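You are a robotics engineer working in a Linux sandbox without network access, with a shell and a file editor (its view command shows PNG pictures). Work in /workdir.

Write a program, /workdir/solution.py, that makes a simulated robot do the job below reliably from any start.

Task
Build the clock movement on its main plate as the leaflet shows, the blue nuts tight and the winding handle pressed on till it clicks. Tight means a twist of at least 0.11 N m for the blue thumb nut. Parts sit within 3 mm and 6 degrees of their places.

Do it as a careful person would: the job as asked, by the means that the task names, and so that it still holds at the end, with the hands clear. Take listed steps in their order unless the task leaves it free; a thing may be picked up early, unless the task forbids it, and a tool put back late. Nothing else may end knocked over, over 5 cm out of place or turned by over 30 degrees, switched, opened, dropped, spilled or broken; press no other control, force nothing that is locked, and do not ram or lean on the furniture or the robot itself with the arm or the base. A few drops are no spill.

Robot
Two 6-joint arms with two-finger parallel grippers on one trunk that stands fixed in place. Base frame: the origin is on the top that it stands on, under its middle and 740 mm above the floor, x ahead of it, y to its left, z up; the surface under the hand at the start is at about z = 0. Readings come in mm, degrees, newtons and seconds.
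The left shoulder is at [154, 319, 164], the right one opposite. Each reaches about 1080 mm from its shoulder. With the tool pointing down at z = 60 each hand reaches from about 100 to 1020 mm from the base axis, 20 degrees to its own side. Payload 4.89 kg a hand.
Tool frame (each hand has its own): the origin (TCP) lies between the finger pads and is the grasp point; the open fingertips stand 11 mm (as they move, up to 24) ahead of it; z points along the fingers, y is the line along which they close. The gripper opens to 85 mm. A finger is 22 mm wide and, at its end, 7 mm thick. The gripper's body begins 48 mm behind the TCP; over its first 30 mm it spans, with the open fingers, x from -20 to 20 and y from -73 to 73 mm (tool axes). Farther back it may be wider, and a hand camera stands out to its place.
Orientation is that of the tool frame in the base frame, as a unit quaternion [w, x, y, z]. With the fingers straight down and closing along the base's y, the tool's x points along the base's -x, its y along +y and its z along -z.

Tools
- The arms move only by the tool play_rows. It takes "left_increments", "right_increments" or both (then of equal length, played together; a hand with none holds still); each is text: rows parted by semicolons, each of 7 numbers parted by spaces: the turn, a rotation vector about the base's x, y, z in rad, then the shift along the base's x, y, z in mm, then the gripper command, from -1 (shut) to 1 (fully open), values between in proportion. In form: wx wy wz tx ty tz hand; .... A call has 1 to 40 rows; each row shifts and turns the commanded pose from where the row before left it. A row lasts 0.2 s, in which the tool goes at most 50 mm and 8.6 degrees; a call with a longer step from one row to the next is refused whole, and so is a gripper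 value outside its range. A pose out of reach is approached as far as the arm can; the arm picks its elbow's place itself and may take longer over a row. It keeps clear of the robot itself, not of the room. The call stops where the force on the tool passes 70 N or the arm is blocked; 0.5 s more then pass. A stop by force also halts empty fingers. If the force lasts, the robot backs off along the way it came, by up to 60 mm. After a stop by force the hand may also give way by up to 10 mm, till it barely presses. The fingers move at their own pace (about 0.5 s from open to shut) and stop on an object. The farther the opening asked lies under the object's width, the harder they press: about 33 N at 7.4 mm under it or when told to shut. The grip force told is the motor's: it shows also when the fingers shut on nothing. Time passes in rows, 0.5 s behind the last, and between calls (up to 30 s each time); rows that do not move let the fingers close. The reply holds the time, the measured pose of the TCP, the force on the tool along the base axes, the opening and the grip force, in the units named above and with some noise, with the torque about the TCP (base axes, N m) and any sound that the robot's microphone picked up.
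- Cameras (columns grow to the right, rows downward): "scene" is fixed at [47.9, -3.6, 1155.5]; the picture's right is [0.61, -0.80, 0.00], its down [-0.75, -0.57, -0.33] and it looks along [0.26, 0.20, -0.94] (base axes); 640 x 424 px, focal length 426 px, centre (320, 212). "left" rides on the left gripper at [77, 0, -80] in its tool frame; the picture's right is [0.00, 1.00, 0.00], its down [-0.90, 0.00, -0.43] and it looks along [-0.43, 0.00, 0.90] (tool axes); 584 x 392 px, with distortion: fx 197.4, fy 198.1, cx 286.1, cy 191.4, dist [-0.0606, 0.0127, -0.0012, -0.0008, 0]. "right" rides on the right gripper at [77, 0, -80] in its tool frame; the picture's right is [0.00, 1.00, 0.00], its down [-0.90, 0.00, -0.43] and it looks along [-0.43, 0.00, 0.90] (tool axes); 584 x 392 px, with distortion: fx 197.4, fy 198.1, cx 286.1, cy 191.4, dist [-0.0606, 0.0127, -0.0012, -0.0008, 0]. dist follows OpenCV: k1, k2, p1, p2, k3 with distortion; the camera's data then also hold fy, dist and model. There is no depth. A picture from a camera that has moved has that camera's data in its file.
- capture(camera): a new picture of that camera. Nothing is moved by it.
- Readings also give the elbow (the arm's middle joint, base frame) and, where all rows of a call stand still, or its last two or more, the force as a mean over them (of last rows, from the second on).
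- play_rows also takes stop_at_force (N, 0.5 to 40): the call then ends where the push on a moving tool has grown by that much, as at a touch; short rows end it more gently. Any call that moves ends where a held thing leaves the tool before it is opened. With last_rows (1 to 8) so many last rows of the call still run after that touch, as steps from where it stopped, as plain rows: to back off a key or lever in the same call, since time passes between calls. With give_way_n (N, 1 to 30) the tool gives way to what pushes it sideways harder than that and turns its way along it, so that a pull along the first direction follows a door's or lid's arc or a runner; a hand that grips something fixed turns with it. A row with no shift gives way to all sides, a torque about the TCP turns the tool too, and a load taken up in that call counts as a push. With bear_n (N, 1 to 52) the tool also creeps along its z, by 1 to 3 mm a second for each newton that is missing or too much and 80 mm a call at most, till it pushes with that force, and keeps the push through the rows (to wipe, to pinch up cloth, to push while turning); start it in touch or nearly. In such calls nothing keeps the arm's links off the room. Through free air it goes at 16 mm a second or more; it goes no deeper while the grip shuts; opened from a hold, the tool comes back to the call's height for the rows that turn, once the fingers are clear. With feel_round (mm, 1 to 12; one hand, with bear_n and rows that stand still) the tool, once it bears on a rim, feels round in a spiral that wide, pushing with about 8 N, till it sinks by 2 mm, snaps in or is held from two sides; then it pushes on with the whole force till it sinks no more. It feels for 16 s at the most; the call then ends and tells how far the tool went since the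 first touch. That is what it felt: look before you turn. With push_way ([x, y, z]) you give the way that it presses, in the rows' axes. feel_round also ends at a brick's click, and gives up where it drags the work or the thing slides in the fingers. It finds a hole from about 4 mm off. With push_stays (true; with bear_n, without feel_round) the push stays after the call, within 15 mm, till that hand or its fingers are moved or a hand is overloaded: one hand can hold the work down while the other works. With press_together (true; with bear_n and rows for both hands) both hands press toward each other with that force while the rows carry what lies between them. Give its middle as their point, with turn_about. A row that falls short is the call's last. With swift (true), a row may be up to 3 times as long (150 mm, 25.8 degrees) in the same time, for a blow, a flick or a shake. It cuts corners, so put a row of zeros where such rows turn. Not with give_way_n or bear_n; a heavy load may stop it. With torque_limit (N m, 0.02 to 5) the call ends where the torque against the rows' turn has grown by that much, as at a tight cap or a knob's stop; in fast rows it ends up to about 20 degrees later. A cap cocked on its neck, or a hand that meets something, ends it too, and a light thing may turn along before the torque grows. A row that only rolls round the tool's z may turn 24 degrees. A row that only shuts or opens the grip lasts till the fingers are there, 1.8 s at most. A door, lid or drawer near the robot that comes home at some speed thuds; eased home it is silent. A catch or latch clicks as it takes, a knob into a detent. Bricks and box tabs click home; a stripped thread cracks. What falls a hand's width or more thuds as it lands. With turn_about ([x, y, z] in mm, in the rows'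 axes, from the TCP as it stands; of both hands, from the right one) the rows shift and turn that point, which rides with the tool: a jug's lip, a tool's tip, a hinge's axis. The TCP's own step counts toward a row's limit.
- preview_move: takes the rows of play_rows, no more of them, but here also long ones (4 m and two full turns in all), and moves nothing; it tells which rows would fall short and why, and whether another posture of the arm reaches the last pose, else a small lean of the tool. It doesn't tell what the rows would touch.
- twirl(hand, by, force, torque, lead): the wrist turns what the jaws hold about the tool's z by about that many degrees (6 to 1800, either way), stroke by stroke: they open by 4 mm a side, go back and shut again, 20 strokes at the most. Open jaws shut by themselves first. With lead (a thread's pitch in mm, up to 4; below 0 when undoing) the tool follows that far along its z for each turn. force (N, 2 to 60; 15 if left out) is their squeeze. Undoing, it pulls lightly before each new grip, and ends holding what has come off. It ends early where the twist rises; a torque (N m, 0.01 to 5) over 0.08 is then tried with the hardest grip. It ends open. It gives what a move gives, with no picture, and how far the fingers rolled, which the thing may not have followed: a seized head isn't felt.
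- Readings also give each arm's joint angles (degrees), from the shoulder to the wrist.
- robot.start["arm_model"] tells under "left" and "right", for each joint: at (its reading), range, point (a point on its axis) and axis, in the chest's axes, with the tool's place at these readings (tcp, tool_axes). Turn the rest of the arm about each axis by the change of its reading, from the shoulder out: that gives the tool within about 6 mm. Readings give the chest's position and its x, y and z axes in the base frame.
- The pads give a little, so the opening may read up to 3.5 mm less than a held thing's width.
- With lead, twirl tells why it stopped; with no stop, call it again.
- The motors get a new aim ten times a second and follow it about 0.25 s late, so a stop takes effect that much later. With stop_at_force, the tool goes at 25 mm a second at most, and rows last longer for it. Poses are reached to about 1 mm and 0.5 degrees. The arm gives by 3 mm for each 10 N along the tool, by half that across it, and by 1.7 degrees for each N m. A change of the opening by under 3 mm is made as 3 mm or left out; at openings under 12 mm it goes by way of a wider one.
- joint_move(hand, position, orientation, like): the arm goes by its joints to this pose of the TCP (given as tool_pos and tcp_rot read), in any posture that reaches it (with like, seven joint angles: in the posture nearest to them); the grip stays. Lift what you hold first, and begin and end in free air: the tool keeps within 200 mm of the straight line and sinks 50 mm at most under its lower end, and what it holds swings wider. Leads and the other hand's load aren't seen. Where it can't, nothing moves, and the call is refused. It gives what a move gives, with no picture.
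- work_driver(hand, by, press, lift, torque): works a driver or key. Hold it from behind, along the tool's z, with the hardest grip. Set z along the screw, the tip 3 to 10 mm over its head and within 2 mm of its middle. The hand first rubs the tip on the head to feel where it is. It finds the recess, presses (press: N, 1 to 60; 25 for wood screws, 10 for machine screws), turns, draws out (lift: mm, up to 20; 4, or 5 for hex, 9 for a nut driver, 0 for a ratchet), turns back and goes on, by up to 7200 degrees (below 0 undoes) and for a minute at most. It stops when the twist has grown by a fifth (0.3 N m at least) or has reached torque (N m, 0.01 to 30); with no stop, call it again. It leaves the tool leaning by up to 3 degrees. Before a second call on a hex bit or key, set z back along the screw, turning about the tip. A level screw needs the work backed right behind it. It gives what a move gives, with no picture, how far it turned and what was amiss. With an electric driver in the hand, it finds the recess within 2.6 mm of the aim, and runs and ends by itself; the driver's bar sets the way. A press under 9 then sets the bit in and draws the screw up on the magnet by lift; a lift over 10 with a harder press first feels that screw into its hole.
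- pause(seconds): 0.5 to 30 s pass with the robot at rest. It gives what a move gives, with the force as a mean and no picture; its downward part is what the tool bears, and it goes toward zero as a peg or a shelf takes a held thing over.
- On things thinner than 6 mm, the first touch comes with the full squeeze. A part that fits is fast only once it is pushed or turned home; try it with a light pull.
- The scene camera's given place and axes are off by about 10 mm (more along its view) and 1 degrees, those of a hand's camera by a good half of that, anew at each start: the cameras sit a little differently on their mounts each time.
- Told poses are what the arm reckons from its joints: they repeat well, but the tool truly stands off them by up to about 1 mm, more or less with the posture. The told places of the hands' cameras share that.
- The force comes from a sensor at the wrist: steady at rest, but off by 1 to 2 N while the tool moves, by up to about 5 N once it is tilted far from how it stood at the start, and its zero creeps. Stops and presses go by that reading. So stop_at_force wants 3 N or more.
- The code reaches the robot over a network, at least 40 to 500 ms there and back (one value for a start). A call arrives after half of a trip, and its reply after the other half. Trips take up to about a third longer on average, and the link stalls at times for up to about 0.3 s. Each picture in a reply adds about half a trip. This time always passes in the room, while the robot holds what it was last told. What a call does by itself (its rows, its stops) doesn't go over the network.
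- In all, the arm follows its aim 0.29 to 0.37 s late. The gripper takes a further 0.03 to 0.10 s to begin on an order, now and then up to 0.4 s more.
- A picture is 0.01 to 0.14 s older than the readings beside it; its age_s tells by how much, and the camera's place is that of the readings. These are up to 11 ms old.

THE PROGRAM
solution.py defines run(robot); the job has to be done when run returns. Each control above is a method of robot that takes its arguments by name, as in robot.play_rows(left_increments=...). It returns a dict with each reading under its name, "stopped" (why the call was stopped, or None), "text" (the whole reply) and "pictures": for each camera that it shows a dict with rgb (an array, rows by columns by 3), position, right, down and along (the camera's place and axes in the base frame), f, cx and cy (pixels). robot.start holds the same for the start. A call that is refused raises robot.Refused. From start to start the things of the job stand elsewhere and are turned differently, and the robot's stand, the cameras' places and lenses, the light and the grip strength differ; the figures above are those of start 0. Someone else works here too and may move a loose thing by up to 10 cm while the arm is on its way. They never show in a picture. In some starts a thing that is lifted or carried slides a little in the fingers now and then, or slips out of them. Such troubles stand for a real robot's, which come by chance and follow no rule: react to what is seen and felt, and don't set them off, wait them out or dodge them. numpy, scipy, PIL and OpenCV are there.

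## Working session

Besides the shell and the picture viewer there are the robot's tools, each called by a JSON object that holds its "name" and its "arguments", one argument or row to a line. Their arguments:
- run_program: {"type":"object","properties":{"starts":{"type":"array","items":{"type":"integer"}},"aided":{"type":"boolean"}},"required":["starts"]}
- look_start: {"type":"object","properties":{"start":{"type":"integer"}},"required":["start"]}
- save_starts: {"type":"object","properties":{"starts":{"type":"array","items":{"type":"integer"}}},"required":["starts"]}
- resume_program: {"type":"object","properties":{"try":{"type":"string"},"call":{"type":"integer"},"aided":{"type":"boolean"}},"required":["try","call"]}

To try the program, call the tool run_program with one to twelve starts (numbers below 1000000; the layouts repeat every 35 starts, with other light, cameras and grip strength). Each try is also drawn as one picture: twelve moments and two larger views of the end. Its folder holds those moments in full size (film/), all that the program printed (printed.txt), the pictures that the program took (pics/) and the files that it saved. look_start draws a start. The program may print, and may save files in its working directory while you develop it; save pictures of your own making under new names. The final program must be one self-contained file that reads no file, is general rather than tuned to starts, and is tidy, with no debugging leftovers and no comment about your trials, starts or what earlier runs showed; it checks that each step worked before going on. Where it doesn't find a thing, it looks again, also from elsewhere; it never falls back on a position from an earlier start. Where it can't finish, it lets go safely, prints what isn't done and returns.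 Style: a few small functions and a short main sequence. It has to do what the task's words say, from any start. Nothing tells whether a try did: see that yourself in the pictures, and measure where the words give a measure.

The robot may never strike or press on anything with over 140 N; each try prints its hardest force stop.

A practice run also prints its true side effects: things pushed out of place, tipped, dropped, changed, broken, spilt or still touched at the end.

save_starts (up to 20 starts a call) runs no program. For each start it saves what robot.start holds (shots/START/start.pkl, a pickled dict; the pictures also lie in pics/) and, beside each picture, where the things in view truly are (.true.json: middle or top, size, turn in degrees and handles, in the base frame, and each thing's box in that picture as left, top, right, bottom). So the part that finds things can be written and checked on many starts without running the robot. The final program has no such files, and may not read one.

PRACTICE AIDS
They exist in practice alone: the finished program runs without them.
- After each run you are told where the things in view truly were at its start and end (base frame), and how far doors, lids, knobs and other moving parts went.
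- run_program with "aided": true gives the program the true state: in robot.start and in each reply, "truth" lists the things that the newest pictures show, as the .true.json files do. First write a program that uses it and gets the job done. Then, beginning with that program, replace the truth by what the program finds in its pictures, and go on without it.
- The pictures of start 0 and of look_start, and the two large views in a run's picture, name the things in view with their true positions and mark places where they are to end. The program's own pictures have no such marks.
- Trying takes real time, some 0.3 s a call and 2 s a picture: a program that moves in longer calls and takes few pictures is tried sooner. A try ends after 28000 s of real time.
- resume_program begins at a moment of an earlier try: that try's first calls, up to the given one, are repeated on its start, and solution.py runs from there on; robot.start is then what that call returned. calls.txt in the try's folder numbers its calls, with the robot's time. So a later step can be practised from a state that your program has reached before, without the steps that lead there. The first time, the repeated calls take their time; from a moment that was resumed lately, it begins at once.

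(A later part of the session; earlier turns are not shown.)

```bash
cd /workdir; cat src/60_plan.py
```

```text
# ---------------------------------------------------------------- choosing a grip

MOST_SLANT, HOVER, RISES = 60, 50.0, (0, 8, 18, 32)


class Hold:
    """A stretch of a part, along the z of place, across which the pads may close.

    Spins are the ways in which they may (any, if none is given); at the tilts, too, the part may be put down.
    """

    def __init__(self, name, width, bottom, top, cost=0.0, tilts=(), spins=(), place=Pose()):
        self.width, self.bottom, self.top, self.cost = width, bottom, top, cost
        self.tilts, self.spins, self.place = (0, *tilts, *np.negative(tilts)), spins, place
        self.guards = placed(SHAPES[name] + ([drum(41, 31.2, 33.4)] if name == "fork" else []), place.inverse())

    @functools.cache
    def layouts(self, spin, lean, side):
        """Places of the fingertips, with costs, at which that side of the pads covers the stretch and nothing else."""
        axes, length = downward(spin, lean), self.top - self.bottom
        x, z = np.meshgrid(np.arange(-12, 12.1, 1.5), np.arange(self.bottom - 14, self.top + 14, 0.5))
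        tips = np.outer(x, heading(spin)) + np.outer(z, UP)
        x, _, z = ((np.outer(np.linspace(self.bottom, self.top, 40), UP) - tips[:, None]) @ axes).T
        covered = np.clip(np.minimum(11 - np.abs(x), -z) / 2.5, 0, 1) * (z > -35) + 1e-9
        share = np.minimum(covered.mean(0) * length / min(length, 10), 1)
        x, z = (np.average(values, 0, covered) for values in (x, z))
        wanted = (share > 0.25) & (side * x > 6 if side else np.abs(x) < (6.5 if lean else 0.1))
        tips, costs = tips[wanted], (0.55 / share ** 2 - 0.55 + 0.02 * np.abs(x) - 0.01 * z)[wanted]
        pad = block((-11, 11), (0, 0), (-37, 0)).outline(UP, 2)[0]
        pads = np.unique(np.vstack([pad + sign * (self.width / 2 + 0.7) * ASIDE for sign in (-1, 1)]), axis=0)
        free = distance(self.guards, tips[:, None] + pads @ axes.T).min(1) > 0.65
        return tips[free], costs[free]

    def up(self, spin, tilt):
        """The direction in the part that points up when it is put down at this tilt."""
        return self.place.R @ turn(heading(spin + 90), -tilt) @ UP


def drum_holds(name, *costs, tilts=(76,)):
    return [Hold(name, 2 * solid.half[0], *solid.bounds[2::3], cost, tilts) for solid, cost in zip(SHAPES[name], costs)]


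def bar_hold(name, link, cost=0.0):
    a, b = (np.array([*hole, 0]) for hole in HOLES[name][link:link + 2])
    return Hold(name, 10, 0, 4, cost, (72,), (0, 180), Pose((a + b) / 2, frame(UP, b - a)))


HOLDS = {**{name: drum_holds(name, 0, 2.5, 1.5) for name in ("centre", "third", "fourth", "escape")},
         "barrel": drum_holds("barrel", 0, 2), "fork": drum_holds("fork", 0, 1.5),
         "balance": drum_holds("balance", 2, 0, 1.5), "ratchet": drum_holds("ratchet", 0, 2, tilts=(72, 135)),
         "pillar": drum_holds("pillar", 0, tilts=(90, 180)), "nut": drum_holds("nut", 0, tilts=(90, 112)),
         "handle": [Hold("handle", 3, 15.7, 22, spins=(0, 180)), Hold("handle", 39, 25.4, 27.4, 1, (98,), (-90, 90)),
                    Hold("handle", 10.3, 0, 15.7, 1, (98,), (-90, 90))],
         "barrel bridge": [bar_hold("barrel bridge", link, cost) for link, cost in ((1, 0), (0, 2), (2, 2))],
         "train bridge": [bar_hold("train bridge", 0), bar_hold("train bridge", 5, 0.5)]}

Grip = collections.namedtuple("Grip", "tool width opening doubt", defaults=[3.5])
Plan = collections.namedtuple("Plan", "cost hand part grip goal is_seat")


def cheapest(options, work_out):
    """Yields (cost, result) in order, for options (first cost, ...); work_out gives the rest only where needed."""
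    queue = [(option[0], i, False, option[1:]) for i, option in enumerate(options)]
    heapq.heapify(queue)
    while queue:
        cost, i, is_done, item = heapq.heappop(queue)
        if is_done:
            yield cost, item
        else:
            extra, item = work_out(*item)
            if extra < np.inf:
                heapq.heappush(queue, (cost + extra, i, True, item))


def finger_corners(width, opening):
    """Corners of the fingers' ends, open and shut, from the point between the fingertips."""
    return np.array([(x, sign * y, z) for x in (-11, 0, 11) for sign in (-1, 1)
                     for y, z in ((width / 2, 0), (opening / 2 + 7, 0), (opening / 2 + 14, -5))])


def squeezes(points):
    """For points in the tool's axes: places of the fingertips at which the pads catch them, with widths and costs."""
    x, y, z = points.T
    middles, tips = (grid.reshape(-1, 1) for grid in np.meshgrid(np.arange(x.min() - 6, x.max() + 7, 3),
                                                                 np.arange(z.min() + 2, z.max() + 5, 1.0)))
    margin = np.minimum(11 - np.abs(x - middles), tips - z)
    low, high = (sign * np.where(margin > -1, sign * y, np.inf).min(1, keepdims=True) for sign in (1, -1))
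    patches = [(margin > 1.5) & (np.abs(y - end) < 0.8) for end in (low, high)]
    good = patches[0].any(1) & patches[1].any(1)
    a, b = (patch[good] @ points / patch[good].sum(1, keepdims=True) for patch in patches)
    depth = np.min([(patch * margin)[good].max(1) for patch in patches], axis=0)
    widths = (high - low)[good, 0]
    skew = np.linalg.norm((a - b)[:, ::2], axis=1) / (widths + 1)
    costs = (skew / 0.25) ** 2 + 6 / depth + np.linalg.norm((a + b) / 2 - points.mean(0), axis=1) / 10
    places = np.c_[middles[good], (low[good] + high[good]) / 2, tips[good]]
    return [item for item, slant in zip(zip(costs, places, widths), skew) if slant < 0.5 and 6 < item[2] < 70]


class Planner:
    """Ways for one hand to take a part where it lies, and to bring it to its seat or to a better place."""

    def __init__(self, cell, hand, part):
        self.cell, self.hand, self.part = cell, hand, part
        self.obstacles, self.own, self.known = cell.obstacles(but=part), part.solids, {}
        self.grip = functools.cache(self.best_grip)

    def cost_at(self, tool, opening):
        """A cost for bringing the hand straight down to this pose; inf where it cannot get there."""
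        key = (opening, *np.round(tool.p, 1), *np.round(tool.R[:, :2].ravel(), 2))
            least = self.cell.clearance(self.hand, tool, opening, self.obstacles, RISES)
            is_free = least > 0.6 and self.cell.arm_fits(self.hand, raised(tool))
            self.known[key] = 4 / least + self.strain(tool) if is_free else np.inf

    def strain(self, tool):
        """A cost for poses near the arm's limits, near the robot's body, or like one that has failed."""
        _, radius, _, _, lean, roll = posture = self.hand.linkage.posture(tool)
        wrist = self.hand.linkage.links(posture)[18:]
        room = (distance(self.cell.body, wrist[:, :3]) - wrist[:, 3]).min()
        failed = sum(hand is self.hand and np.linalg.norm(pose.step_to(tool) / np.repeat((15, 0.5), 3)) < 1
                     for hand, pose in self.cell.failures)
        return ((roll / 180) ** 2 + ((lean - 90) / 55) ** 2 + ((radius - 540) / 380) ** 4
                + np.interp(room, (10, 45), (4, 0)) + 3 * failed)

    def ways(self, leans):
        """Options (cost, hold, spin, lean, opening) whose fingers point down well enough and close about level."""
        step = 22.5 if self.part.kind.name == "fork" else 15  # its eight-sided hub must not turn in the grip
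        for hold in HOLDS[self.part.kind.name]:
            axes = self.part.pose.R @ hold.place.R
            level = np.degrees(np.arctan2(axes[2, 1], axes[2, 0])) if self.part.pose.tilt > 1 else 0
            for spin, lean in itertools.product(hold.spins or level + np.arange(0, 360, step), leans):
                _, slope, down = (axes @ downward(spin, lean))[2]
                slant = np.degrees(np.arccos(np.clip(-down, -1, 1)))
                if slant < MOST_SLANT and abs(slope) < 0.45:
                    cost = hold.cost + (slant / 45) ** 2 + 3 * abs(slope)
                    yield cost, hold, spin, lean, hold.width + 10
                    yield cost + 1.2, hold, spin, lean, hold.width + 5.5

    def best_grip(self, hold, spin, lean, opening, side=0, tilt=0):
        """The cost of the best grip of this sort from which the part can be put down at that tilt, and the grip."""
        tips, costs = hold.layouts(spin if hold.spins else 0, lean, side)
        tips, axes = tips if hold.spins else tips @ turn(UP, spin).T, downward(spin, lean)
        ends, up = hold.place(tips[:, None] + finger_corners(hold.width, opening) @ axes.T), hold.up(spin, tilt)
        lowest = (self.part.kind.skin @ up).min() + 0.6 - 5 * self.part.kind.is_flat
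        free = ((ends @ up).min(1, initial=99) > lowest) & self.have_room(self.part.pose(ends), 0.7)
        if not free.any():
            return np.inf, None
        best = np.where(free, costs, np.inf).argmin()
        grip = Grip(hold.place @ Pose(tips[best] - fingertip(hold.width) * axes[:, 2], axes), hold.width, opening)
        return costs[best] + self.cost_of(grip), grip

    def have_room(self, ends, least):
        """Which of these sets of finger corners clear the bench, and everything on it."""
        free = self.cell.floor.gap(ends, 3.5 * least).min(1, initial=99) > least
        for solid in nearby(self.obstacles, ends[free].reshape(-1, 3), 1) if free.any() else ():
            free &= solid.distance(ends).min(1) > 1
        return free

    def cost_of(self, grip):
        tool = self.part.pose @ grip.tool
        fingers, rest = (tool(points) for points in hand_skin(round(grip.opening)))
        is_free = gap(np.vstack([rest] + [fingers + rise * UP for rise in range(0, 40, 5)]), self.own, 1) > 0.3
        return self.cost_at(tool, grip.opening) if is_free else np.inf

    def seatings(self, seat):
        """Plans that take the upright part straight to its seat, cheapest first."""
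        def work_out(hold, spin, lean, opening, yaw):
            cost, grip = self.grip(hold, spin, lean, opening)
            goal = seat @ Pose(R=turn(UP, yaw))
            return (cost + self.cost_at(goal @ grip.tool, grip.width + 6) if cost < np.inf else cost), (grip, goal)

        kind = self.part.kind
        yaws = range(0, 360, 15) if kind.is_round else (0, 180) if kind.name == "handle" else (0,)
        ways = [way for way in self.ways([0]) if way[1].cost < 0.9 and self.part.is_upright]
        for cost, (grip, goal) in cheapest([(*way, yaw) for way in ways for yaw in yaws], work_out):
            yield Plan(cost, self.hand, self.part, grip, goal, True)

    def holdings(self):
        """Grips by the part's holds, with the lean at which to put it down, upright if that can be done."""
        def work_out(hold, spin, lean, opening, side, tilt):
            cost, grip = self.grip(hold, spin, lean, opening, side, tilt)
            return cost, (grip, lean + tilt)

        options = [(cost + ((lean + tilt) / 45) ** 2 + 0.6 * abs(side) + abs(tilt) % 180 / 8,
                    hold, spin, lean, opening, side, tilt)
                   for cost, hold, spin, lean, opening in self.ways(range(-170, 181, 10))
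                   for tilt in hold.tilts if abs(lean + tilt) < MOST_SLANT for side in (0, -1, 1)]
        return cheapest(options, work_out)

    def pinchings(self):
        """Grips by whatever of the part lies between the pads, which may shift it; it is put down as it lay."""
        part, options = self.part, []
        points = part.pose(part.kind.skin[::1 + len(part.kind.skin) // 1500])
        for yaw, lean in itertools.product(range(0, 360, 15), (0, -20, 20, -40, 40)):
            axes = downward(yaw, lean)
            found = sorted(squeezes(points @ axes), key=lambda item: item[0])
            ends = np.reshape([tip + finger_corners(width, width + 7) for _, tip, width in found], (-1, 18, 3)) @ axes.T
            for cost, tip, width in itertools.islice(itertools.compress(found, self.have_room(ends, 0.2)), 0, 30, 6):
                tool = part.pose.inverse() @ Pose(axes @ (tip - fingertip(width) * UP), axes)
                cost += 8 + part.pose.tilt / 8 + 2 * (lean / 45) ** 2
                options.append((cost, Grip(tool, width, width + 7, 0.6 * width), lean))
        return cheapest(options, lambda grip, lean: (self.cost_of(grip), (grip, lean)))

    def relays(self, spots):
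        """Plans that put the part down on one of the spots, about cheapest first."""
        for grips in (self.holdings, self.pinchings):
            for cost, (grip, lean) in itertools.islice(grips(), 20):
                for extra, goal in itertools.islice(self.set_downs(grip, lean, spots), 2):
                    yield Plan(cost + extra, self.hand, self.part, grip, goal, False)

    def set_downs(self, grip, lean, spots):
        """Poses of the part on the spots with the tool leaning so, each with its cost, cheapest first.

        A part is only laid down so that a leaning hand can stand it up from there.
        """
        def work_out(spot, yaw):
            axes = downward(yaw, lean) @ grip.tool.R.T
            bottom = (self.part.kind.skin @ axes[2]).min()
            goal = Pose(spot - (axes @ self.part.kind.middle) * (1, 1, 0) - bottom * UP, axes)
            cost = self.cost_at(goal @ grip.tool, grip.width + 12)
            if cost < np.inf and abs(goal.axis[2]) < 0.99:
                way = np.degrees(np.arctan2(goal.axis[1], goal.axis[0]))
                cost += self.cost_at(Pose(spot + 25 * UP + 22 * heading(way), downward(way, 54)), 45)
            return cost, goal

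        return cheapest([(cost, spot, yaw) for cost, spot in spots for yaw in range(0, 360, 30)], work_out)

    def shoves(self):
        """Strokes (start, end) of the shut fingers that move the part to where it has more room, cheapest first.

        They begin behind the part, so high over its bottom and so far aside, or else on its top.
        """
        def work_out(way, length, spin, aside, rise):
            axes, stroke = downward(way + spin), Pose((*self.part.middle[:2], points[:, 2].min()), turn(UP, way))
            deep, wide = (14, 7) if spin % 180 == 0 else (12, 11)
            x, y, z = (stroke.local(points) - (0, aside, rise)).T
            if not ((np.abs(y) < wide - 1) & (z > 2)).any():
                return np.inf, None
            if rise:
                first = stroke((x[(np.abs(y) < wide + 2 + 7 * (z > 4) * (wide == 7)) & (z > -1)].min() - deep - 3,
                                aside, rise))
            else:
                first = points[z > z.max() - 1].mean(0) - 2 * UP
            tips = first + np.outer(range(0, length + 6, 5), heading(way))
            start, end = (Pose(tip + fingertip(0) * UP, axes) for tip in tips[[0, -1]])
            is_free = self.have_room(tips[:, None] + finger_corners(0, 0) @ axes.T, 0.2).all()
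            return (self.cost_at(start, 0) + self.cost_at(end, 0) if is_free else np.inf), (start, end)

        def depth(shift):
            return -min(floor.gap(points + shift, 0).min(), gap(points + shift, things, 0))

        floor, points, options = self.cell.floor, self.part.pose(self.part.kind.skin[::3]), []
        things = nearby(self.obstacles + self.cell.body + self.cell.furniture, points, 100) + self.cell.main_plate[:1]
        starts = [(abs(aside) / 6 + rise / 4, aside, rise) for aside in range(-8, 9) for rise in (1.5, 4, 7, 10)]
        for way, length in itertools.product(range(0, 360, 10), (25, 50)):
            jam = max(depth(ahead * heading(way)) for ahead in range(0, length + 1, 5)) - depth(0)
            moved = points + length * heading(way)
            crowding = np.exp(-np.minimum(distance(things, moved), np.abs(floor.inside(moved))) / 15).mean()
            options += [(2 * jam + 12 * crowding + cost, way, length, spin, aside, rise)
                        for cost, aside, rise in [*starts, (7, 0, 0)] for spin in range(0, 360, 90)]
        return cheapest(options, work_out)


def free_spots(cell, hand, part, fitters):
    """A few bare places (cost, place) for the part that this hand and one of the fitters reach, away from its own."""
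    floor, kind = cell.floor, part.kind
    bare = floor.room > (55 if kind.is_flat else 31 if kind.name == "barrel" else 20)
    places, room = floor.grid[bare][::3], floor.room[bare][::3]
    places[:, 2] = BOARD_TOP * (floor.inside(places) > 0)
    things = [solid for other in cell.parts for solid in other.solids] + cell.main_plate[:1] + cell.body
    clear = distance(things + cell.furniture, places + 20 * UP)
    from_trouble = np.maximum(distance(cell.body + cell.furniture[3:4], places), 1)
    reaches = {arm: np.linalg.norm((places - arm.linkage.foot)[:, :2], axis=1) for arm in cell.hands}
    strains = {arm: ((reach - 550) / 270) ** 4 for arm, reach in reaches.items()}
    costs = (30 / room + (70 / np.maximum(clear, 1)) ** 2 + (110 / from_trouble) ** 2 + strains[hand]
             + np.min([strains[arm] for arm in fitters], axis=0) + np.linalg.norm(places - part.middle, axis=1) / 400)
    spots = []
    for i in np.argsort(costs):
        if len(spots) < 8 and clear[i] > kind.radius + 15 and all(np.linalg.norm(places[i] - p) > 45 for _, p in spots):
            spots.append((costs[i], places[i]))
    return spots


def plans(cell, hand, part, seat):
    """Ways for the hand to bring the part to the seat, or else nearer to that; only the latter if seat is None."""
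    planner = Planner(cell, hand, part)
    if seat:
        yield from itertools.islice(planner.seatings(seat), 12)
    over = Pose((seat @ HOLDS[part.kind.name][0].place if seat else cell.plate).p + 40 * UP)
    fitters = [arm for arm in cell.hands
               if sum(cell.arm_fits(arm, over @ Pose(R=downward(yaw))) for yaw in range(0, 360, 30)) > 5]
    yield from planner.relays(free_spots(cell, hand, part, fitters or cell.hands))


def best_plan(cell, part, seat):
    """The better of the two hands' first plans, or None."""
    firsts = [plan for hand in cell.hands for plan in itertools.islice(plans(cell, hand, part, seat), 1)]
    return min(firsts, key=lambda plan: plan.cost + 4 * (not plan.is_seat) + (plan.hand is not cell.hand), default=None)
```

```bash
cd /workdir; cat src/70_build.py src/90_main.py
```

```text
# ---------------------------------------------------------------- handling the parts

NUT_TORQUE, NUT_LEAD, MOST_PRESS = 0.16, 1.5, 48.0


def reachable_plan(cell, part, seat):
    """The working hand's first plan whose two ends the robot agrees to, or None."""
    refused = []
    for plan in itertools.islice(plans(cell, cell.hand, part, seat), 60):
        for tool in (part.pose @ plan.grip.tool, plan.goal @ plan.grip.tool):
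            if any(np.abs(tool.step_to(other)).max() < 0.01 for other in refused):
                break
            if not cell.route(tool):
                refused.append(tool)
                cell.failures.append((cell.hand, tool))
                break
        else:
            return plan
        if len(refused) > 12:
            break
    return None


def look_closely(cell, part):
    """The part as it now shows. One that has just been found inside the movement cannot be seen any better."""
    if part.views and part.is_fallen_in():
        return part
    seen = [other for other in inspect(cell, part.middle)
            if other.kind is part.kind and np.linalg.norm(other.middle - part.middle) < 25]
    if not seen:
        raise Trouble(f"the {part.kind.name} is not where it was thought to be")
    return min(seen, key=lambda other: np.linalg.norm(other.middle - part.middle))


def approach(cell, parts, seat):
    """Picks a part and a hand, and looks closely; returns the part as it is seen, and a plan or None."""
    parts = sorted([part for part in parts if part.is_in_movement()] or parts,
                   key=lambda part: (not part.is_upright, np.linalg.norm(part.middle - cell.hand.pose.p)))
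    plan = next(filter(None, (best_plan(cell, part, seat) for part in parts)), None)
    part = plan.part if plan else parts[0]
    cell.use(plan.hand if plan else cell.by_ease(part.middle)[0])
    cell.last_seen = part.middle
    part = look_closely(cell, part)
    return part, reachable_plan(cell, part, seat)


def go_over(cell, tool, height):
    if not cell.go(tool + height * UP, [tool]):
        cell.failures.append((cell.hand, tool))
        raise Trouble("no way was found")


def take(cell, part, grip):
    """Grips the part, after a last look at it from right above."""
    hand, name = cell.hand, part.kind.name
    hand.opening = grip.opening
    go_over(cell, part.pose @ grip.tool, HOVER)
    view = hand.look()
    seen = Part(part.kind, part.pose).fit(part.views + [view], part.screens, (2, 1.5))
    in_sight = len(visible_edges(view, seen.solids, part.screens)[0]) > 25
    if in_sight and edge_support(part.kind.shape, seen.pose, [view], part.screens) < 0.45 * seen.support:
        cell.failures.append((hand, part.pose @ grip.tool))
        raise Trouble(f"the {name} is no longer where it was")
    part.pose += seen.middle - part.middle
    goal = part.pose @ grip.tool
    hand.settle(goal + 18 * UP)
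    hand.lower(goal.p[2])
    x, _, z, _, lean, _ = Pose().step_to(goal.inverse() @ hand.pose)
    if hand.pose.p[2] - goal.p[2] < 3:
        hand.grip(0)
    if not hand.holds or abs(hand.width - grip.width) > grip.doubt:
        cell.failures.append((hand, goal))
        hand.grip(grip.opening)
        raise Trouble(f"the grip on the {name} missed")
    cell.parts.remove(part)
    hand.last_sound = ""
    hand.load = Part(part.kind, (grip.tool @ Pose().nudged(np.array([x, 0, z, 0, lean, 0]))).inverse())


def check_load(hand, view):
    """Notes how the view shows the load in the fingers, where it may have slid or turned; tells if it shows well."""
    kind, pads = hand.load.kind, Pose((0, 0, fingertip(hand.width) - 5))
    if not hand.holds:
        raise Trouble(f"the {kind.name} slipped out")
    shape, tool = placed(hand.load.solids, pads.inverse()), hand.pose @ pads
    slack, fits = (1, 0.5, 0.03, 1e-4, 1e-4, 1e-4 if kind.is_round else 0.01), []
    for drop, lean in (*itertools.product(np.arange(3, 14, 1.5), [0]), *itertools.product((0, 5), range(-27, 28, 9))):
        pose = fit_edges(shape, tool @ Pose((0, 0, drop), turn(ASIDE, lean)), [view], slack, (3, 2, 1.5), axes=tool.R)
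        fits.append((edge_support(shape, pose, [view]) - 0.11 * bool(drop) - 0.16 * bool(lean), pose))
    support, pose = max(fits, key=lambda item: item[0])
    hand.load.pose = hand.pose.inverse() @ pose @ pads.inverse() @ hand.load.pose
    return support > 0.3


def let_go(hand, width, play):
    hand.grip(width + 5)
    hand.grip(width + play)


def put_down(cell, place):
    """Sets the load down on the bench in this pose."""
    hand, load = cell.hand, cell.hand.load
    go_over(cell, place @ load.pose.inverse(), 20)
    check_load(hand, hand.look())
    goal = place @ load.pose.inverse()
    hand.settle(goal + 10 * UP)
    hand.lower(goal.p[2] - 3, slowly=13, force=3.5)
    cell.parts.append(Part(load.kind, hand.pose @ load.pose))
    if 30 < place.tilt < 80:  # it will lean on the fingers, which must neither catch in its spokes nor tip it back
        hand.grip(hand.width + 5)
        back = hand.pose + (40 * unit(hand.pose.axis * (-1, -1, 0)) + 12 * UP)
        if cell.clearance(hand, back, hand.width, cell.obstacles(but=cell.parts[-1])) > 0:
            hand.slide(back, 4)
    else:
        let_go(hand, hand.width, 12)
    hand.lift(30)


def set_aside(cell, plan):
    """Puts the load down on any free spot, or else where it came from."""
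    hand = cell.hand
    grip = plan.grip._replace(tool=hand.load.pose.inverse())
    across, _, down = (plan.goal @ grip.tool).R[2]
    spots = free_spots(cell, hand, plan.part, cell.hands)
    places = Planner(cell, hand, plan.part).set_downs(grip, np.degrees(np.arctan2(across, -down)), spots)
    for place in [place for _, place in itertools.islice(places, 3)] + [plan.part.pose]:
        if hand.holds:
            with contextlib.suppress(Trouble):
                put_down(cell, place)


def as_seen(cell, view, seat, screens):
    """The seat's pose by where this view shows the plate."""
    screens = screens + [solid for part in cell.built for solid in part.solids]
    plate = fit_edges(PLATE, cell.plate, [view], (2, 2, 1, 1e-5, 1e-5, 0.003), (3, 2, 1.5, 1.5), screens, 2)
    return plate @ cell.plate.inverse() @ seat


def slide_on(hand, seated, entry):
    """Lowers the load over its pin; the heights are the tool's, at the seat and where the pin is met."""
    for _ in range(3):
        if hand.pose.p[2] < entry - 4 or not hand.lower(max(entry - 5, seated - 2), slowly=9):
            hand.lower(seated - 2, force=6)
        if hand.holds and hand.pose.p[2] > seated + 2.5:
            free = hand.push
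            hand.play(STILL + STILL[:1], bear_n=8, feel_round=5)
            hand.ease_off(free)
        if not hand.holds:
            raise Trouble(f"the {hand.load.kind.name} slipped out")
        if hand.pose.p[2] < seated + 2.5:
            return
    raise Trouble(f"the {hand.load.kind.name} would not go on its pin")


def put_on(cell, seat, entry):
    """Brings the load over its pin and lowers it as far as it goes."""
    hand, load, rise = cell.hand, cell.hand.load, entry - seat.p[2]
    go_over(cell, seat @ load.pose.inverse(), rise + 12)
    view = hand.look()
    if not check_load(hand, view) or (hand.pose @ load.pose).tilt > 5:
        raise Trouble(f"the {load.kind.name} has turned in the fingers")
    goal = as_seen(cell, view, seat, placed(load.solids, hand.pose)) @ load.pose.inverse()
    hand.settle(goal + (rise + 4) * UP)
    if load.kind.name == "nut":
        hand.lower(goal.p[2], slowly=15)
    else:
        slide_on(hand, goal.p[2], goal.p[2] + rise)


def tighten(hand):
    """Turns the nut until the twist is reached. The jaws end open, and wider than its head if they had hold of it."""
    for _ in range(6):
        hand.reply = hand.robot.twirl(hand=hand.side, by=900, force=15, torque=NUT_TORQUE, lead=NUT_LEAD)
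        hand.opening = hand.width
        if hand.width < 21:
            break
        if "torque asked" in (hand.reply["stopped"] or ""):
            return
    raise Trouble("the nut did not come tight")


def press_home(hand):
    free = hand.push
    for _ in range(30):
        if "snap" not in hand.last_sound and hand.push - free < MOST_PRESS:
            hand.play([np.r_[0, 0, -1.5, 0, 0, 0], *STILL])
    hand.ease_off(free)
    if "snap" not in hand.last_sound:
        raise Trouble("the handle did not click")


FASTENINGS = {"nut": tighten, "handle": press_home}


def sits_right(cell, kind, seat):
    """Whether a look from above shows the part on its seat, rather than higher on its pin or turned."""
    view, screens = cell.hand.look(), [solid for part in cell.built for solid in part.solids]
    seat = as_seen(cell, view, seat, placed(kind.shape, seat))
    right = [seat + height * UP for height in range(-2, 3)]
    wrong = [seat + height * UP for height in (*range(4, 12), *range(12, 45, 2))]
    wrong += [seat @ Pose(R=turn(UP, yaw)) for yaw in range(-35, 36, 7) if yaw and kind.name == "fork"]
    best, other = (max(edge_support(kind.shape, pose, [view], screens) for pose in poses) for poses in (right, wrong))
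    return best > max(0.33, (0.87 if kind.name == "pillar" else 0.97) * other)


def look_on_pin(cell, kind, seat):
    """The parts of this kind that a close look shows on the seat's pin, at any height."""
    hunches = [Part(kind, seat @ Pose(height * UP, turn(UP, yaw))) for height in range(0, 40, 6)
               for yaw in (range(0, 360, 20) if kind.name == "fork" and not height else [0])]
    return [part for part in inspect(cell, seat(kind.middle), hunches=hunches)
            if part.kind is kind and np.linalg.norm(seat.local(part.pose.p)[:2]) < 3]


def confirm(cell, kind, seat):
    """Counts the part as built in if it shows on its seat, at a glance or else at a close look."""
    if not sits_right(cell, kind, seat):
        seated = [part for part in look_on_pin(cell, kind, seat) if abs(part.pose.p[2] - seat.p[2]) < 2.2
                  and (kind.name != "fork" or angle(part.pose.R[:, 0], seat.R[:, 0]) < 3.5)]
        if not seated:
            raise Trouble(f"the {kind.name} does not show on its seat")
        cell.parts.remove(seated[0])
    cell.built.append(Part(kind, seat))


def carry_out(cell, plan, entry):
    """Takes the part, and puts it down or builds it in as planned."""
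    hand, kind = cell.hand, plan.part.kind
    take(cell, plan.part, plan.grip)
    try:
        if kind.name not in FASTENINGS or np.linalg.norm((plan.part.pose.p - plan.goal.p)[:2]) > 2.5:
            hand.lift(24)
            if not plan.is_seat:
                return put_down(cell, plan.goal)
            put_on(cell, plan.goal, entry)
        if kind.name in FASTENINGS:
            FASTENINGS[kind.name](hand)
    except Trouble:
        cell.last_seen = hand.pose.p
        if hand.holds:
            set_aside(cell, plan)
        raise
    cell.last_seen = plan.goal(kind.middle)
    let_go(hand, plan.grip.width, 6)
    hand.lift(30)
    confirm(cell, kind, plan.goal)


def shove(cell, part):
    """Pushes the part a little way with the shut fingers, or drags it along under their tips."""
    hand = cell.hand
    free_hand(cell)
    hand.grip(0)
    for _, (start, end) in itertools.islice(Planner(cell, hand, part).shoves(), 8):
        if cell.go(start + HOVER * UP, [start, end]):
            hand.settle(start + 18 * UP)
            cell.failures.append((hand, start))
            press = 1.2 * hand.lower(start.p[2])
            if hand.pose.p[2] < start.p[2] + 4:
                hand.slide(hand.pose + press * -UP)
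                hand.follow(line(start, end, 3), stop_at_force=8)
                part.pose, part.views = part.pose + (hand.pose.p - start.p) * (1, 1, 0), []
            hand.slide(hand.pose + (4 * unit(start.p - end.p) + 4 * UP))
            return hand.lift(40)


def make_room(cell, part):
    """Moves a neighbour of the part away, or else the part itself."""
    neighbours = [other for other in cell.parts if other is not part and distance(other.solids, part.middle) < 50]
    plan = approach(cell, neighbours, None)[1] if any(best_plan(cell, other, None) for other in neighbours) else None
    if plan:
        carry_out(cell, plan, None)
    else:
        shove(cell, part)


def free_hand(cell):
    """Opens and raises the hand. What it still holds is first lowered onto whatever is under it."""
    hand = cell.hand
    if hand.holds:
        hand.lower(0)
    hand.grip(max(hand.opening, hand.width + 8))
    cell.rise()


def recover(cell, kind, seat):
    """Frees the hand; if a part has gone missing, looks on the seat's pin and round where it last was."""
    free_hand(cell)
    cell.parts = [part for part in cell.parts if not part.is_fallen_in()]
    if kind in missing(cell) and np.linalg.norm((cell.last_seen - seat(kind.middle))[:2]) < 40:
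        look_on_pin(cell, kind, seat)
    if missing(cell):
        inspect(cell, cell.last_seen * (1, 1, 0), 140, (-135, -45, 45, 135))
        look_inside(cell, kind, cell.last_seen)


def fit_part(cell, name, seat, entry):
    """Brings a part of this kind to its seat, standing it up or making room round it first where that is needed."""
    kind, seat, count, mishaps = KINDS[name], cell.plate @ seat, len(cell.built), 0
    for _ in range(18):
        try:
            if mishaps:
                recover(cell, kind, seat)
            parts = locate(cell, kind)
            if not parts:
                break
            part, plan = approach(cell, parts, seat)
            if plan and (mishaps < 4 or plan.is_seat):
                carry_out(cell, plan, entry)
            elif not mishaps:
                raise Trouble(f"no grip on the {name} was found")
            else:
                make_room(cell, part)
            if len(cell.built) > count:
                return
            mishaps = 0
        except (Trouble, cell.hand.robot.Refused) as trouble:
            print(f"Trying again: {trouble}.")
            mishaps += 1
    raise Trouble(f"the {name} could not be fitted")
def run(robot):
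    cell = Cell(robot)
    try:
        survey(cell)
        for step in STEPS:
            fit_part(cell, *step)
        print("The movement is built.")
    except Exception as error:
        print(f"Stopped: {error}. Not fitted: {', '.join(name for name, *_ in STEPS[len(cell.built):])}.")
    with contextlib.suppress(Trouble):
        free_hand(cell)
        cell.park()
```

```bash
cd /workdir; cat src/50_cell.py src/55_survey.py
```

```text
# ---------------------------------------------------------------- getting about

TRAVEL = 170.0
STAND = [drum(106, 0, 40), block((-50, 50), (-30, 30), (40, 95)), block((-140, 76), (-28, 28), (92, 108)),
         bar((-20, 0, 100), (-140, 0, 1000), 44, 44, normal=unit((15, 0, 2)))]


def easel(foot, half_width):
    return block((-half_width, half_width), (0, 300), (-150, 0)).moved(foot @ Pose(R=turn(AHEAD, 60)))


def furniture(plate):
    """The two walls, the neighbouring kit, the bench's edge, and the room within which the two leaflets stand."""
    return placed([block((628, 1500), (-1500, 1500), (0, 2000)), block((-1500, 1500), (436, 1500), (0, 2000)),
                   block((-1000, -425), (-120, 230), (0, 100)), block((-600, 600), (-900, -308), (-2, 0)),
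                   easel(Pose((-660, 238, 0)), 240), easel(Pose((0, 235, 0)), 250)], plate)


@functools.cache
def hand_skin(opening):
    """Points on the fingers' ends, and sparser ones on the rest of the hand."""
    solids = gripper(opening)
    return skin(solids[:4], 2.5), skin(solids[4:], 7)


def raised(pose, height=TRAVEL):
    return pose + UP * max(0.0, height - pose.p[2])


def viewpoints(target, height, yaw, tilt=0.0):
    """Tool poses from which the camera sees the target, those nearest to the wish first."""
    choices = itertools.product(range(-180, 180, 20), (0, -0.5, 0.5, -1, 1, -1.6, 1.6), (0, 25, 60, 110, 180))
    for swerve, aside, extra in sorted(choices, key=lambda c: abs(c[0]) / 50 + abs(c[1]) * 1.5 + c[2] / 50):
        axes = downward(yaw + swerve, -tilt)
        far = height + extra
        yield Pose(target + axes @ (0.4 * (far + 80) - 77, aside * far, -far), axes)


class Cell:
    """Both hands, of which one works while the other is parked, and all they must keep clear of."""

    def __init__(self, robot):
        self.hands = Hand(robot, "left"), Hand(robot, "right")
        self.hand = self.hands[1]
        self.body = STAND + [drum(156, 0, 235, at=hand.linkage.foot[:2]) for hand in self.hands]
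        self.plate = self.floor = self.last_seen = None
        self.furniture, self.main_plate = [], []
        self.parts, self.built, self.failures = [], [], []

    def set_plate(self, plate):
        self.plate, self.furniture, self.main_plate = plate, furniture(plate), placed(PLATE, plate)
        self.last_seen = plate.p

    def spread(self):
        """Brings each arm to its own side, first the one that stands farther in."""
        for self.hand in sorted(self.hands, key=lambda hand: -hand.linkage.posture(hand.pose)[0]):
            self.go(self.hand.linkage.tool(READY))
        self.hand = self.hands[1]

    def park(self):
        if not all(self.go(self.hand.linkage.tool(posture)) for posture in (RAISED, PARKED)):
            raise Trouble(f"the {self.hand.side} arm could not be parked")

    def use(self, hand):
        if hand is not self.hand:
            self.park()
            self.hand = hand

    def by_ease(self, point):
        """The hands, the one that works more easily at this point first."""
        return sorted(self.hands, key=lambda hand: abs(np.linalg.norm((point - hand.linkage.foot)[:2]) - 540))

    def obstacles(self, but=None):
        parts = [solid for part in self.parts + self.built if part is not but for solid in part.solids]
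        return self.main_plate + parts + (self.floor.pegs if self.floor else [])

    def arm_fits(self, hand, tool, obstacles=(), spare=12):
        links = hand.linkage.links(hand.linkage.posture(tool), spare)
        if links is None:
            return False
        centres, radii = links[:, :3], links[:, 3]
        return (all((solid.distance(centres) > radii + spare).all() for solid in self.furniture)
                and all((solid.distance(centres) > radii + 6).all() for solid in nearby(obstacles, centres, 70))
                and (centres[:, 2] > radii + 15).all())

    def clearance(self, hand, tool, opening, obstacles, rises=(0,)):
        """How far the hand stays from everything at this pose and so far above it; negative where it cannot be."""
        fingers, rest = (tool(points) for points in hand_skin(round(opening)))
        if rest[:, 2].min() < 13 or not self.arm_fits(hand, tool, obstacles):
            return -1.0
        fixed = self.furniture + self.body
        return min(gap(np.vstack([fingers + rise * UP for rise in rises]), obstacles), gap(rest, obstacles, 19) - 4,
                   gap(fingers, fixed, 17) - 2, gap(rest, fixed, 22) - 7)

    def skim(self, poses):
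        """The poses at the least heights at which the hand and its load pass well over everything on the bench."""
        load = self.hand.load
        points = np.vstack([load.pose(load.kind.skin), *hand_skin(round(self.hand.width))])[::5]
        bounds, heights = np.array([solid.bounds for solid in self.obstacles()]), []
        for pose in poses:
            places = pose(points)[:, None]
            over = ((places[..., :2] > bounds[:, :2] - 18) & (places[..., :2] < bounds[:, 3:5] + 18)).all(-1)
            heights.append(pose.p[2] + 12 + (np.where(over, bounds[:, 5], 12) - places[..., 2]).max())
        return [Pose((*pose.p[:2], z), pose.R) for pose, z in zip(poses, ndimage.maximum_filter1d(heights, 3))]

    def crossings(self, goal):
        """Ways across to over the goal. A load is kept low where that can be done, so that it cannot fall far."""
        hand, obstacles = self.hand, self.obstacles()
        start, end = raised(hand.pose), raised(goal)
        if hand.holds:
            low = self.skim(hand.linkage.arc(start, end, 25))
            if all(self.clearance(hand, pose, hand.width, obstacles) > 0.5 for pose in low):
                yield low
        azimuth, radius, *_, roll = (hand.linkage.posture(start) + hand.linkage.posture(end)) / 2
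        detours = [hand.linkage.tool((min(azimuth, most), max(radius, 400), height, 90, 90, roll))
                   for most in (35, 10) for height in (450, 600, 800)]
        spare = 12 if self.arm_fits(hand, start) else -3
        for stops in [(start, end)] + [(start, detour, end) for detour in detours]:
            across = [pose for a, b in zip(stops, stops[1:]) for pose in hand.linkage.arc(a, b)[1:]]
            if all(self.arm_fits(hand, pose, spare=spare) for pose in across):
                yield [start, *across]

    def route(self, goal, onward=()):
        """Poses that lead up, over and down to the goal, from where the onward ones can follow; or None."""
        for across in self.crossings(goal):
            stops = [self.hand.pose, *across, goal]
            poses = stops[:1] + [pose for a, b in zip(stops, stops[1:]) for pose in line(a, b, 49.5)[1:]]
            if self.hand.allows([*poses, *onward]):
                return poses
        return None

    def go(self, goal, onward=()):
        """Moves there if there is a way; tells whether there was."""
        poses = self.route(goal, onward)
        if poses and (self.hand.follow(poses) or np.linalg.norm(self.hand.pose.p - goal.p) > 6):
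            raise Trouble(f"the way was cut short: {self.hand.reply['stopped']}")
        return poses is not None

    def rise(self):
        """Raises the hand, by way of a step toward the plate where it is too near the robot to go straight up."""
        start = self.hand.pose
        for shift in (0, 15, 40, 80):
            step = shift * unit((self.plate.p - start.p) * (1, 1, 0)) if shift else 0
            poses = line(start, start + step, 15) + line(start + step, raised(start) + 2 * step, 15)[1:]
            if self.hand.allows(poses):
                self.hand.follow(poses)
                return

    def look_at(self, target, height, yaw, tilt=0.0):
        """A list with one picture of the target, empty if the working hand finds no viewpoint."""
        hand, obstacles = self.hand, self.obstacles()
        free = (pose for pose in viewpoints(target, height, yaw, tilt)
                if self.clearance(hand, pose, max(hand.opening, hand.width), obstacles) > 12)
        return [hand.look()] if any(self.go(pose) for pose in itertools.islice(free, 8)) else []
# ---------------------------------------------------------------- looking round


def find_plate(cell):
    for x, y, yaw in ((260, -100, 0), (330, 50, 180), (300, -280, 90), (300, 250, 0)):
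        for view in cell.look_at(np.array([x + 70.0, y, 0]), 320, yaw):
            plate = spot_plate(view)
            if plate:
                return plate
    raise Trouble("the main plate was not found")


def measure_plate(cell):
    """Calibrates the working hand's camera on the plate; returns the plate's pose for that hand, and the pictures."""
    views = []
    for height in (100, 125, 80):
        for x, y, yaw, tilt in ((-45, 0, -80, 0), (0, 0, -30, 25), (45, 10, 0, 0), (-45, -10, 30, 0),
                                (45, 0, 80, 0), (0, 0, 120, 25), (0, 0, 170, 0)):
            views += cell.look_at(cell.plate((x, y, PLATE_TOP)), height, yaw, tilt)
        if len(views) > 3:
            plate = calibrate(cell.hand, cell.plate, views)
            if edge_support(PLATE, plate, views, spacing=3) > 0.45:
                return plate, views
    raise Trouble(f"the {cell.hand.side} camera could not be set on the main plate")


def bench_views(cell, columns=(-330, -200, -70, 70, 240), rows=(-170, 10, 180)):
    """Pictures of those stretches of the bench that lie handier for the working hand than for the other."""
    views = []
    for row, y in enumerate(rows):
        for column, x in enumerate(columns[::1 if row % 2 else -1]):
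            target = cell.plate((x, y, 0))
            if cell.by_ease(target)[0] is cell.hand:
                views += cell.look_at(target, 140, (0, 90, 170, -90)[(column + 2 * row) % 4])
    return views


def missing(cell):
    """The kinds, with repeats, that are neither built in nor known to lie anywhere."""
    known = collections.Counter(part.kind for part in cell.parts + cell.built)
    return list((collections.Counter(KINDS[name] for name, *_ in STEPS) - known).elements())


def take_stock(cell, views, grid, hunches=()):
    """Looks for the missing parts in the views, and for the hunches anew; brings the list of parts up to date."""
    cell.parts = [Part(part.kind, part.pose) for part in cell.parts if part not in hunches]
    loose, built = ([solid for part in parts for solid in part.solids] for parts in (cell.parts, cell.built))
    grey = [solid for solid in cell.main_plate if solid.colour == STEEL]
    coloured = [solid for solid in cell.main_plate if solid.colour != STEEL]
    for view in views:
        view.explain_grey(grey + cell.furniture[-2:])
        view.explain(coloured + view.own_hand + cell.furniture[:-2] + cell.body, 2.5)
        view.explain(loose + built)
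    screens = cell.main_plate[1:3] + built + cell.body + cell.furniture[-1:]
    found = discover(missing(cell), views, grid, screens, hunches)
    cell.parts += found
    return found


def inspect(cell, place, height=65, yaws=(-110, 0, 110), hunches=()):
    """Takes a close look round the place; returns the parts found there afresh."""
    views = [view for yaw in yaws for view in cell.look_at(place, height, yaw)]
    hunches = [*hunches, *(part for part in cell.parts if np.linalg.norm((part.middle - place)[:2]) < 45)]
    if len(views) < 2:
        return []
    found = take_stock(cell, views, cell.floor.around(place, 150), hunches)
    cell.floor.note_pegs(views, place, [solid for part in cell.parts for solid in part.solids])
    return found


def look_inside(cell, kind, place):
    """If a part of this kind is missing, looks from all round whether it lies in the movement near the place."""
    if kind in missing(cell) and distance(cell.main_plate, place * (1, 1, 0)) < 40:
        cell.hand.grip(85)
        views = [view for yaw in range(-150, 180, 60) for view in cell.look_at(np.r_[place[:2], 50], 75, yaw)]
        known = cell.main_plate + [solid for part in cell.parts + cell.built for solid in part.solids]
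        if len(views) > 3:
            part = Part(kind, Rummage(kind, views, place, known).best_pose()).fit(views, known)
            cell.parts += [part] * (part.support > 0.47)


def follow_up(cell, views, count):
    """While parts are missing, looks closely at what the views show but nothing explains."""
    looked = []
    for spot in hot_spots(views, cell.floor.grid) if missing(cell) else ():
        is_new = distance(cell.furniture, spot) > 0 and all(np.linalg.norm(spot - other) > 50 for other in looked)
        if missing(cell) and len(looked) < count and is_new:
            cell.use(cell.by_ease(spot)[0])
            inspect(cell, spot)
            looked.append(spot)


def survey(cell):
    """Finds the plate, sets both cameras on it, and finds the boards and the parts."""
    left, right = cell.hands
    cell.spread()
    cell.use(left)
    cell.set_plate(find_plate(cell))
    plate, views = measure_plate(cell)
    cell.set_plate(plate)
    views += bench_views(cell)
    cell.use(right)
    plate, more = measure_plate(cell)
    right.offset = cell.plate.p - plate.p
    views += more + bench_views(cell)
    cell.floor = Floor(cell.plate, views)
    cell.furniture[-1] = easel(spot_leaflet(cell.plate, views), 215)
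    take_stock(cell, views, cell.floor.grid)
    cell.floor.pegs = [peg for peg in cell.floor.pegs
                       if all(distance(part.solids, peg.pose.p + 5 * UP) > 12 for part in cell.parts)]
    follow_up(cell, views, 5)


def locate(cell, kind):
    """The loose parts of this kind. While none is known, it searches the whole bench from new places."""
    for shift in (0, 50):
        if all(part.kind is not kind for part in cell.parts):
            views = []
            for hand in sorted(cell.hands, key=lambda hand: hand is not cell.hand):
                cell.use(hand)
                views += bench_views(cell, range(shift - 370, 600, 150), range(shift - 250, 300, 160))
            take_stock(cell, views, cell.floor.grid, cell.parts)
            follow_up(cell, views, 8)
            for x in (-55, 0, 55):
                look_inside(cell, kind, cell.plate((x, 0, 0)))
    return [part for part in cell.parts if part.kind is kind]
```

```bash
cd /workdir; cat src/40_arm.py
```

```text
# ---------------------------------------------------------------- the arms

UPPER_ARM, FOREARM, WRIST_LINK, HAND_LENGTH = 425.0, 392.0, 100.0, 242.0
SHOULDER_OFFSET, WRIST_OFFSET = 138.0, 134.0
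STILL = [np.zeros(6)] * 2
READY, RAISED, PARKED = (0, 400, 620, 90, 90, 0), (20, 380, 880, 90, 90, 0), (90, 280, 935, 90, 90, 0)


class Linkage:
    """One arm's geometry. A posture is (azimuth, wrist radius, wrist height, pitch, lean, roll)."""

    def __init__(self, start, side):
        self.foot = np.add(start["arm_model"][side]["point"][0], start["chest position"])
        self.mirror = np.array([1.0, -np.sign(self.foot[1]), 1.0])

    def plane(self, azimuth):
        return heading(azimuth) * self.mirror, heading(azimuth + 90) * self.mirror

    def posture(self, tool):
        wrist = tool.p - HAND_LENGTH * tool.axis - self.foot
        x, y, z = (wrist * self.mirror)
        radius = np.sqrt(max(x * x + y * y - WRIST_OFFSET ** 2, 0))
        azimuth = np.degrees(np.arctan2(y, x) - np.arctan2(WRIST_OFFSET, radius))
        out, side = self.plane(azimuth)
        pitch = np.degrees(np.arctan2(tool.axis @ out, -tool.axis[2]))
        link = np.cos(np.radians(pitch)) * out + np.sin(np.radians(pitch)) * UP
        roll = np.degrees(np.arctan2(tool.R[:, 1] @ link, -tool.R[:, 0] @ link))
        return np.array([azimuth, radius, z + self.foot[2], 90 - pitch, angle(tool.axis, side), roll])

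    def tool(self, posture):
        azimuth, radius, height, pitch, lean, roll = posture
        out, side = self.plane(azimuth)
        pitch, lean, roll = np.radians([pitch, lean, roll])
        link = np.sin(pitch) * out + np.cos(pitch) * UP
        z = np.cos(lean) * side + np.sin(lean) * (np.cos(pitch) * out - np.sin(pitch) * UP)
        x = -np.cos(roll) * link + np.sin(roll) * np.cross(z, -link)
        wrist = self.foot + radius * out + WRIST_OFFSET * side + (height - self.foot[2]) * UP
        return Pose(wrist + HAND_LENGTH * z, np.c_[x, np.cross(z, x), z])

    def links(self, posture, spare=12):
        """Balls (x, y, z, radius) that cover the arm, or None where the posture is too near its limits."""
        azimuth, radius, height, pitch, lean, roll = posture
        out, side = self.plane(azimuth)
        r = radius - WRIST_LINK * np.sin(np.radians(pitch))
        h = height - self.foot[2] - WRIST_LINK * np.cos(np.radians(pitch))
        bend = (r * r + h * h - UPPER_ARM ** 2 - FOREARM ** 2) / (2 * UPPER_ARM * FOREARM)
        margins = 180 - abs(roll), radius - 168, 177 - abs(azimuth), 77 - abs(lean - 90), 500 * (0.994 - abs(bend))
        if min(margins) < spare:
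            return None
        bend = np.arccos(np.clip(bend, -1, 1))
        lift = np.arctan2(r, h) - np.arctan2(FOREARM * np.sin(bend), UPPER_ARM + FOREARM * np.cos(bend))
        elbow = self.foot + UPPER_ARM * (np.sin(lift) * out + np.cos(lift) * UP)
        knuckle = self.foot + r * out + h * UP
        tool = self.tool(posture)
        wrist = tool.p - HAND_LENGTH * tool.axis
        chain = [(self.foot + SHOULDER_OFFSET * side, 62), (elbow + SHOULDER_OFFSET * side, 68), (elbow, 72),
                 (knuckle + 30 * unit(knuckle - elbow), 55), (knuckle + WRIST_OFFSET * side, 55), (wrist, 55),
                 (tool.p - 120 * tool.axis, 45)]
        return np.vstack([np.linspace(np.r_[a], np.r_[b], 6) for a, b in zip(chain, chain[1:])])

    def arc(self, start, goal, pace=49.0):
        """Tool poses from start to goal, swinging round the arm's foot."""
        a, b = self.posture(start), self.posture(goal)
        count = 1
        while True:
            poses = [self.tool(posture) for posture in np.linspace(a, b, count + 1)]
            for pose, z in zip(poses, np.linspace(start.p[2], goal.p[2], count + 1)):
                pose.p[2] = z
            steps = np.array([p.step_to(q) for p, q in zip(poses, poses[1:])])
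            excess = (np.linalg.norm(steps.reshape(-1, 2, 3), axis=2) / (pace, 0.147)).max()
            if excess <= 1:
                return poses
            count = max(count + 1, int(count * excess))


def row_text(steps, grip):
    return "; ".join(" ".join(f"{v:.5f}" for v in (*step[3:], *step[:3], grip)) for step in steps)


class Hand:
    """One arm with its gripper and camera.

    The offset brings its readings into line with the other arm's; the load is the part last taken, in the tool's frame.
    """

    def __init__(self, robot, side):
        self.robot, self.side = robot, side
        self.linkage = Linkage(robot.start, side)
        self.reply = robot.start
        self.opening, self.load, self.last_sound = 85.0, None, ""
        self.mount, self.offset = Pose(), np.zeros(3)

    def reading(self, name):
        return np.array(self.reply[f"{self.side}_{name}"])

    @property
    def pose(self):
        w, x, y, z = self.reading("tcp_rot")
        return Pose(self.reading("tool_pos") + self.offset, Rotation.from_quat([x, y, z, w]).as_matrix())

    @property
    def width(self):
        return float(self.reading("grip_width"))

    @property
    def push(self):
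        """The upward force on the tool."""
        return float(self.reading("ft_force")[2])

    def play(self, steps, **options):
        """Plays the steps; tells whether something stopped them."""
        for i in range(0, len(steps), 40):
            rows = {f"{self.side}_increments": row_text(steps[i:i + 40], self.opening / 42.5 - 1)}
            try:
                self.reply = self.robot.play_rows(**rows, **options)
            except self.robot.Refused as refusal:
                raise Trouble(f"a move was refused: {refusal}") from refusal
            self.last_sound = str(self.reply.get("heard") or self.last_sound)
            if self.reply["stopped"]:
                return True
        return False

    def allows(self, poses):
        """Whether the arm can go through these poses without meeting the robot."""
        poses = [poses[i] for i in np.unique(np.linspace(0, len(poses) - 1, 41).round().astype(int))]
        rows = row_text([a.step_to(b) for a, b in zip(poses, poses[1:])], self.opening / 42.5 - 1)
        try:
            return "every row is in reach" in self.robot.preview_move(**{f"{self.side}_increments": rows})["text"]
        except self.robot.Refused:
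            return False

    def look(self):
        return View(self.robot.capture(camera=self.side)["pictures"][self.side], self)

    def follow(self, poses, rest=1, **options):
        return self.play([a.step_to(b) for a, b in zip(poses, poses[1:])] + [np.zeros(6)] * rest, **options)

    def slide(self, goal, pace=45.0, **options):
        return self.follow(line(self.pose, goal, pace), **options)

    def settle(self, goal):
        """Corrects the pose till the readings agree with the goal."""
        for _ in range(5):
            if self.slide(goal, 10, rest=2):
                raise Trouble(f"the hand was stopped: {self.reply['stopped']}")
            error = self.pose.step_to(goal)
            if np.linalg.norm(error[:2]) < 0.35 and abs(error[2]) < 1 and np.linalg.norm(error[3:]) < 0.005:
                return

    def lower(self, height, slowly=7.0, force=4.0):
        """Goes straight down, the last stretch slowly, and tells whether it met something.

        A touch well above the height is only believed when it comes again.
        """
        free = self.push
        while True:
            start = self.pose
            drop = max(start.p[2] - height, 0.0)
            depths = [d for d in range(int(drop) + 1) if d % 4 == 0 or not 3 < d < drop - slowly] + [drop]
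            if not self.follow([start + UP * -depth for depth in depths], rest=2, stop_at_force=force):
                return False
            self.ease_off(free)
            if self.pose.p[2] > start.p[2] - 1.5 or self.pose.p[2] < height + 4.5:
                return True

    def ease_off(self, free):
        for _ in range(5):
            if self.push - free > 1.5:
                self.play([np.r_[0, 0, 0.2 + 0.25 * (self.push - free), 0, 0, 0], *STILL])

    def lift(self, height, pace=8.0):
        if self.slide(self.pose + height * UP, pace):
            raise Trouble(f"the lift was cut short: {self.reply['stopped']}")

    @property
    def holds(self):
        return self.opening == 0 and self.width > 1.2

    def grip(self, opening):
        self.opening = min(opening, 85.0)
        self.play(STILL)


def line(start, goal, pace=45.0):
    step = start.step_to(goal)
    count = int(max(1, np.ceil(np.linalg.norm(step[:3]) / pace), np.ceil(np.linalg.norm(step[3:]) / 0.148)))
    return [start.nudged(step * k / count) for k in range(count + 1)]
```

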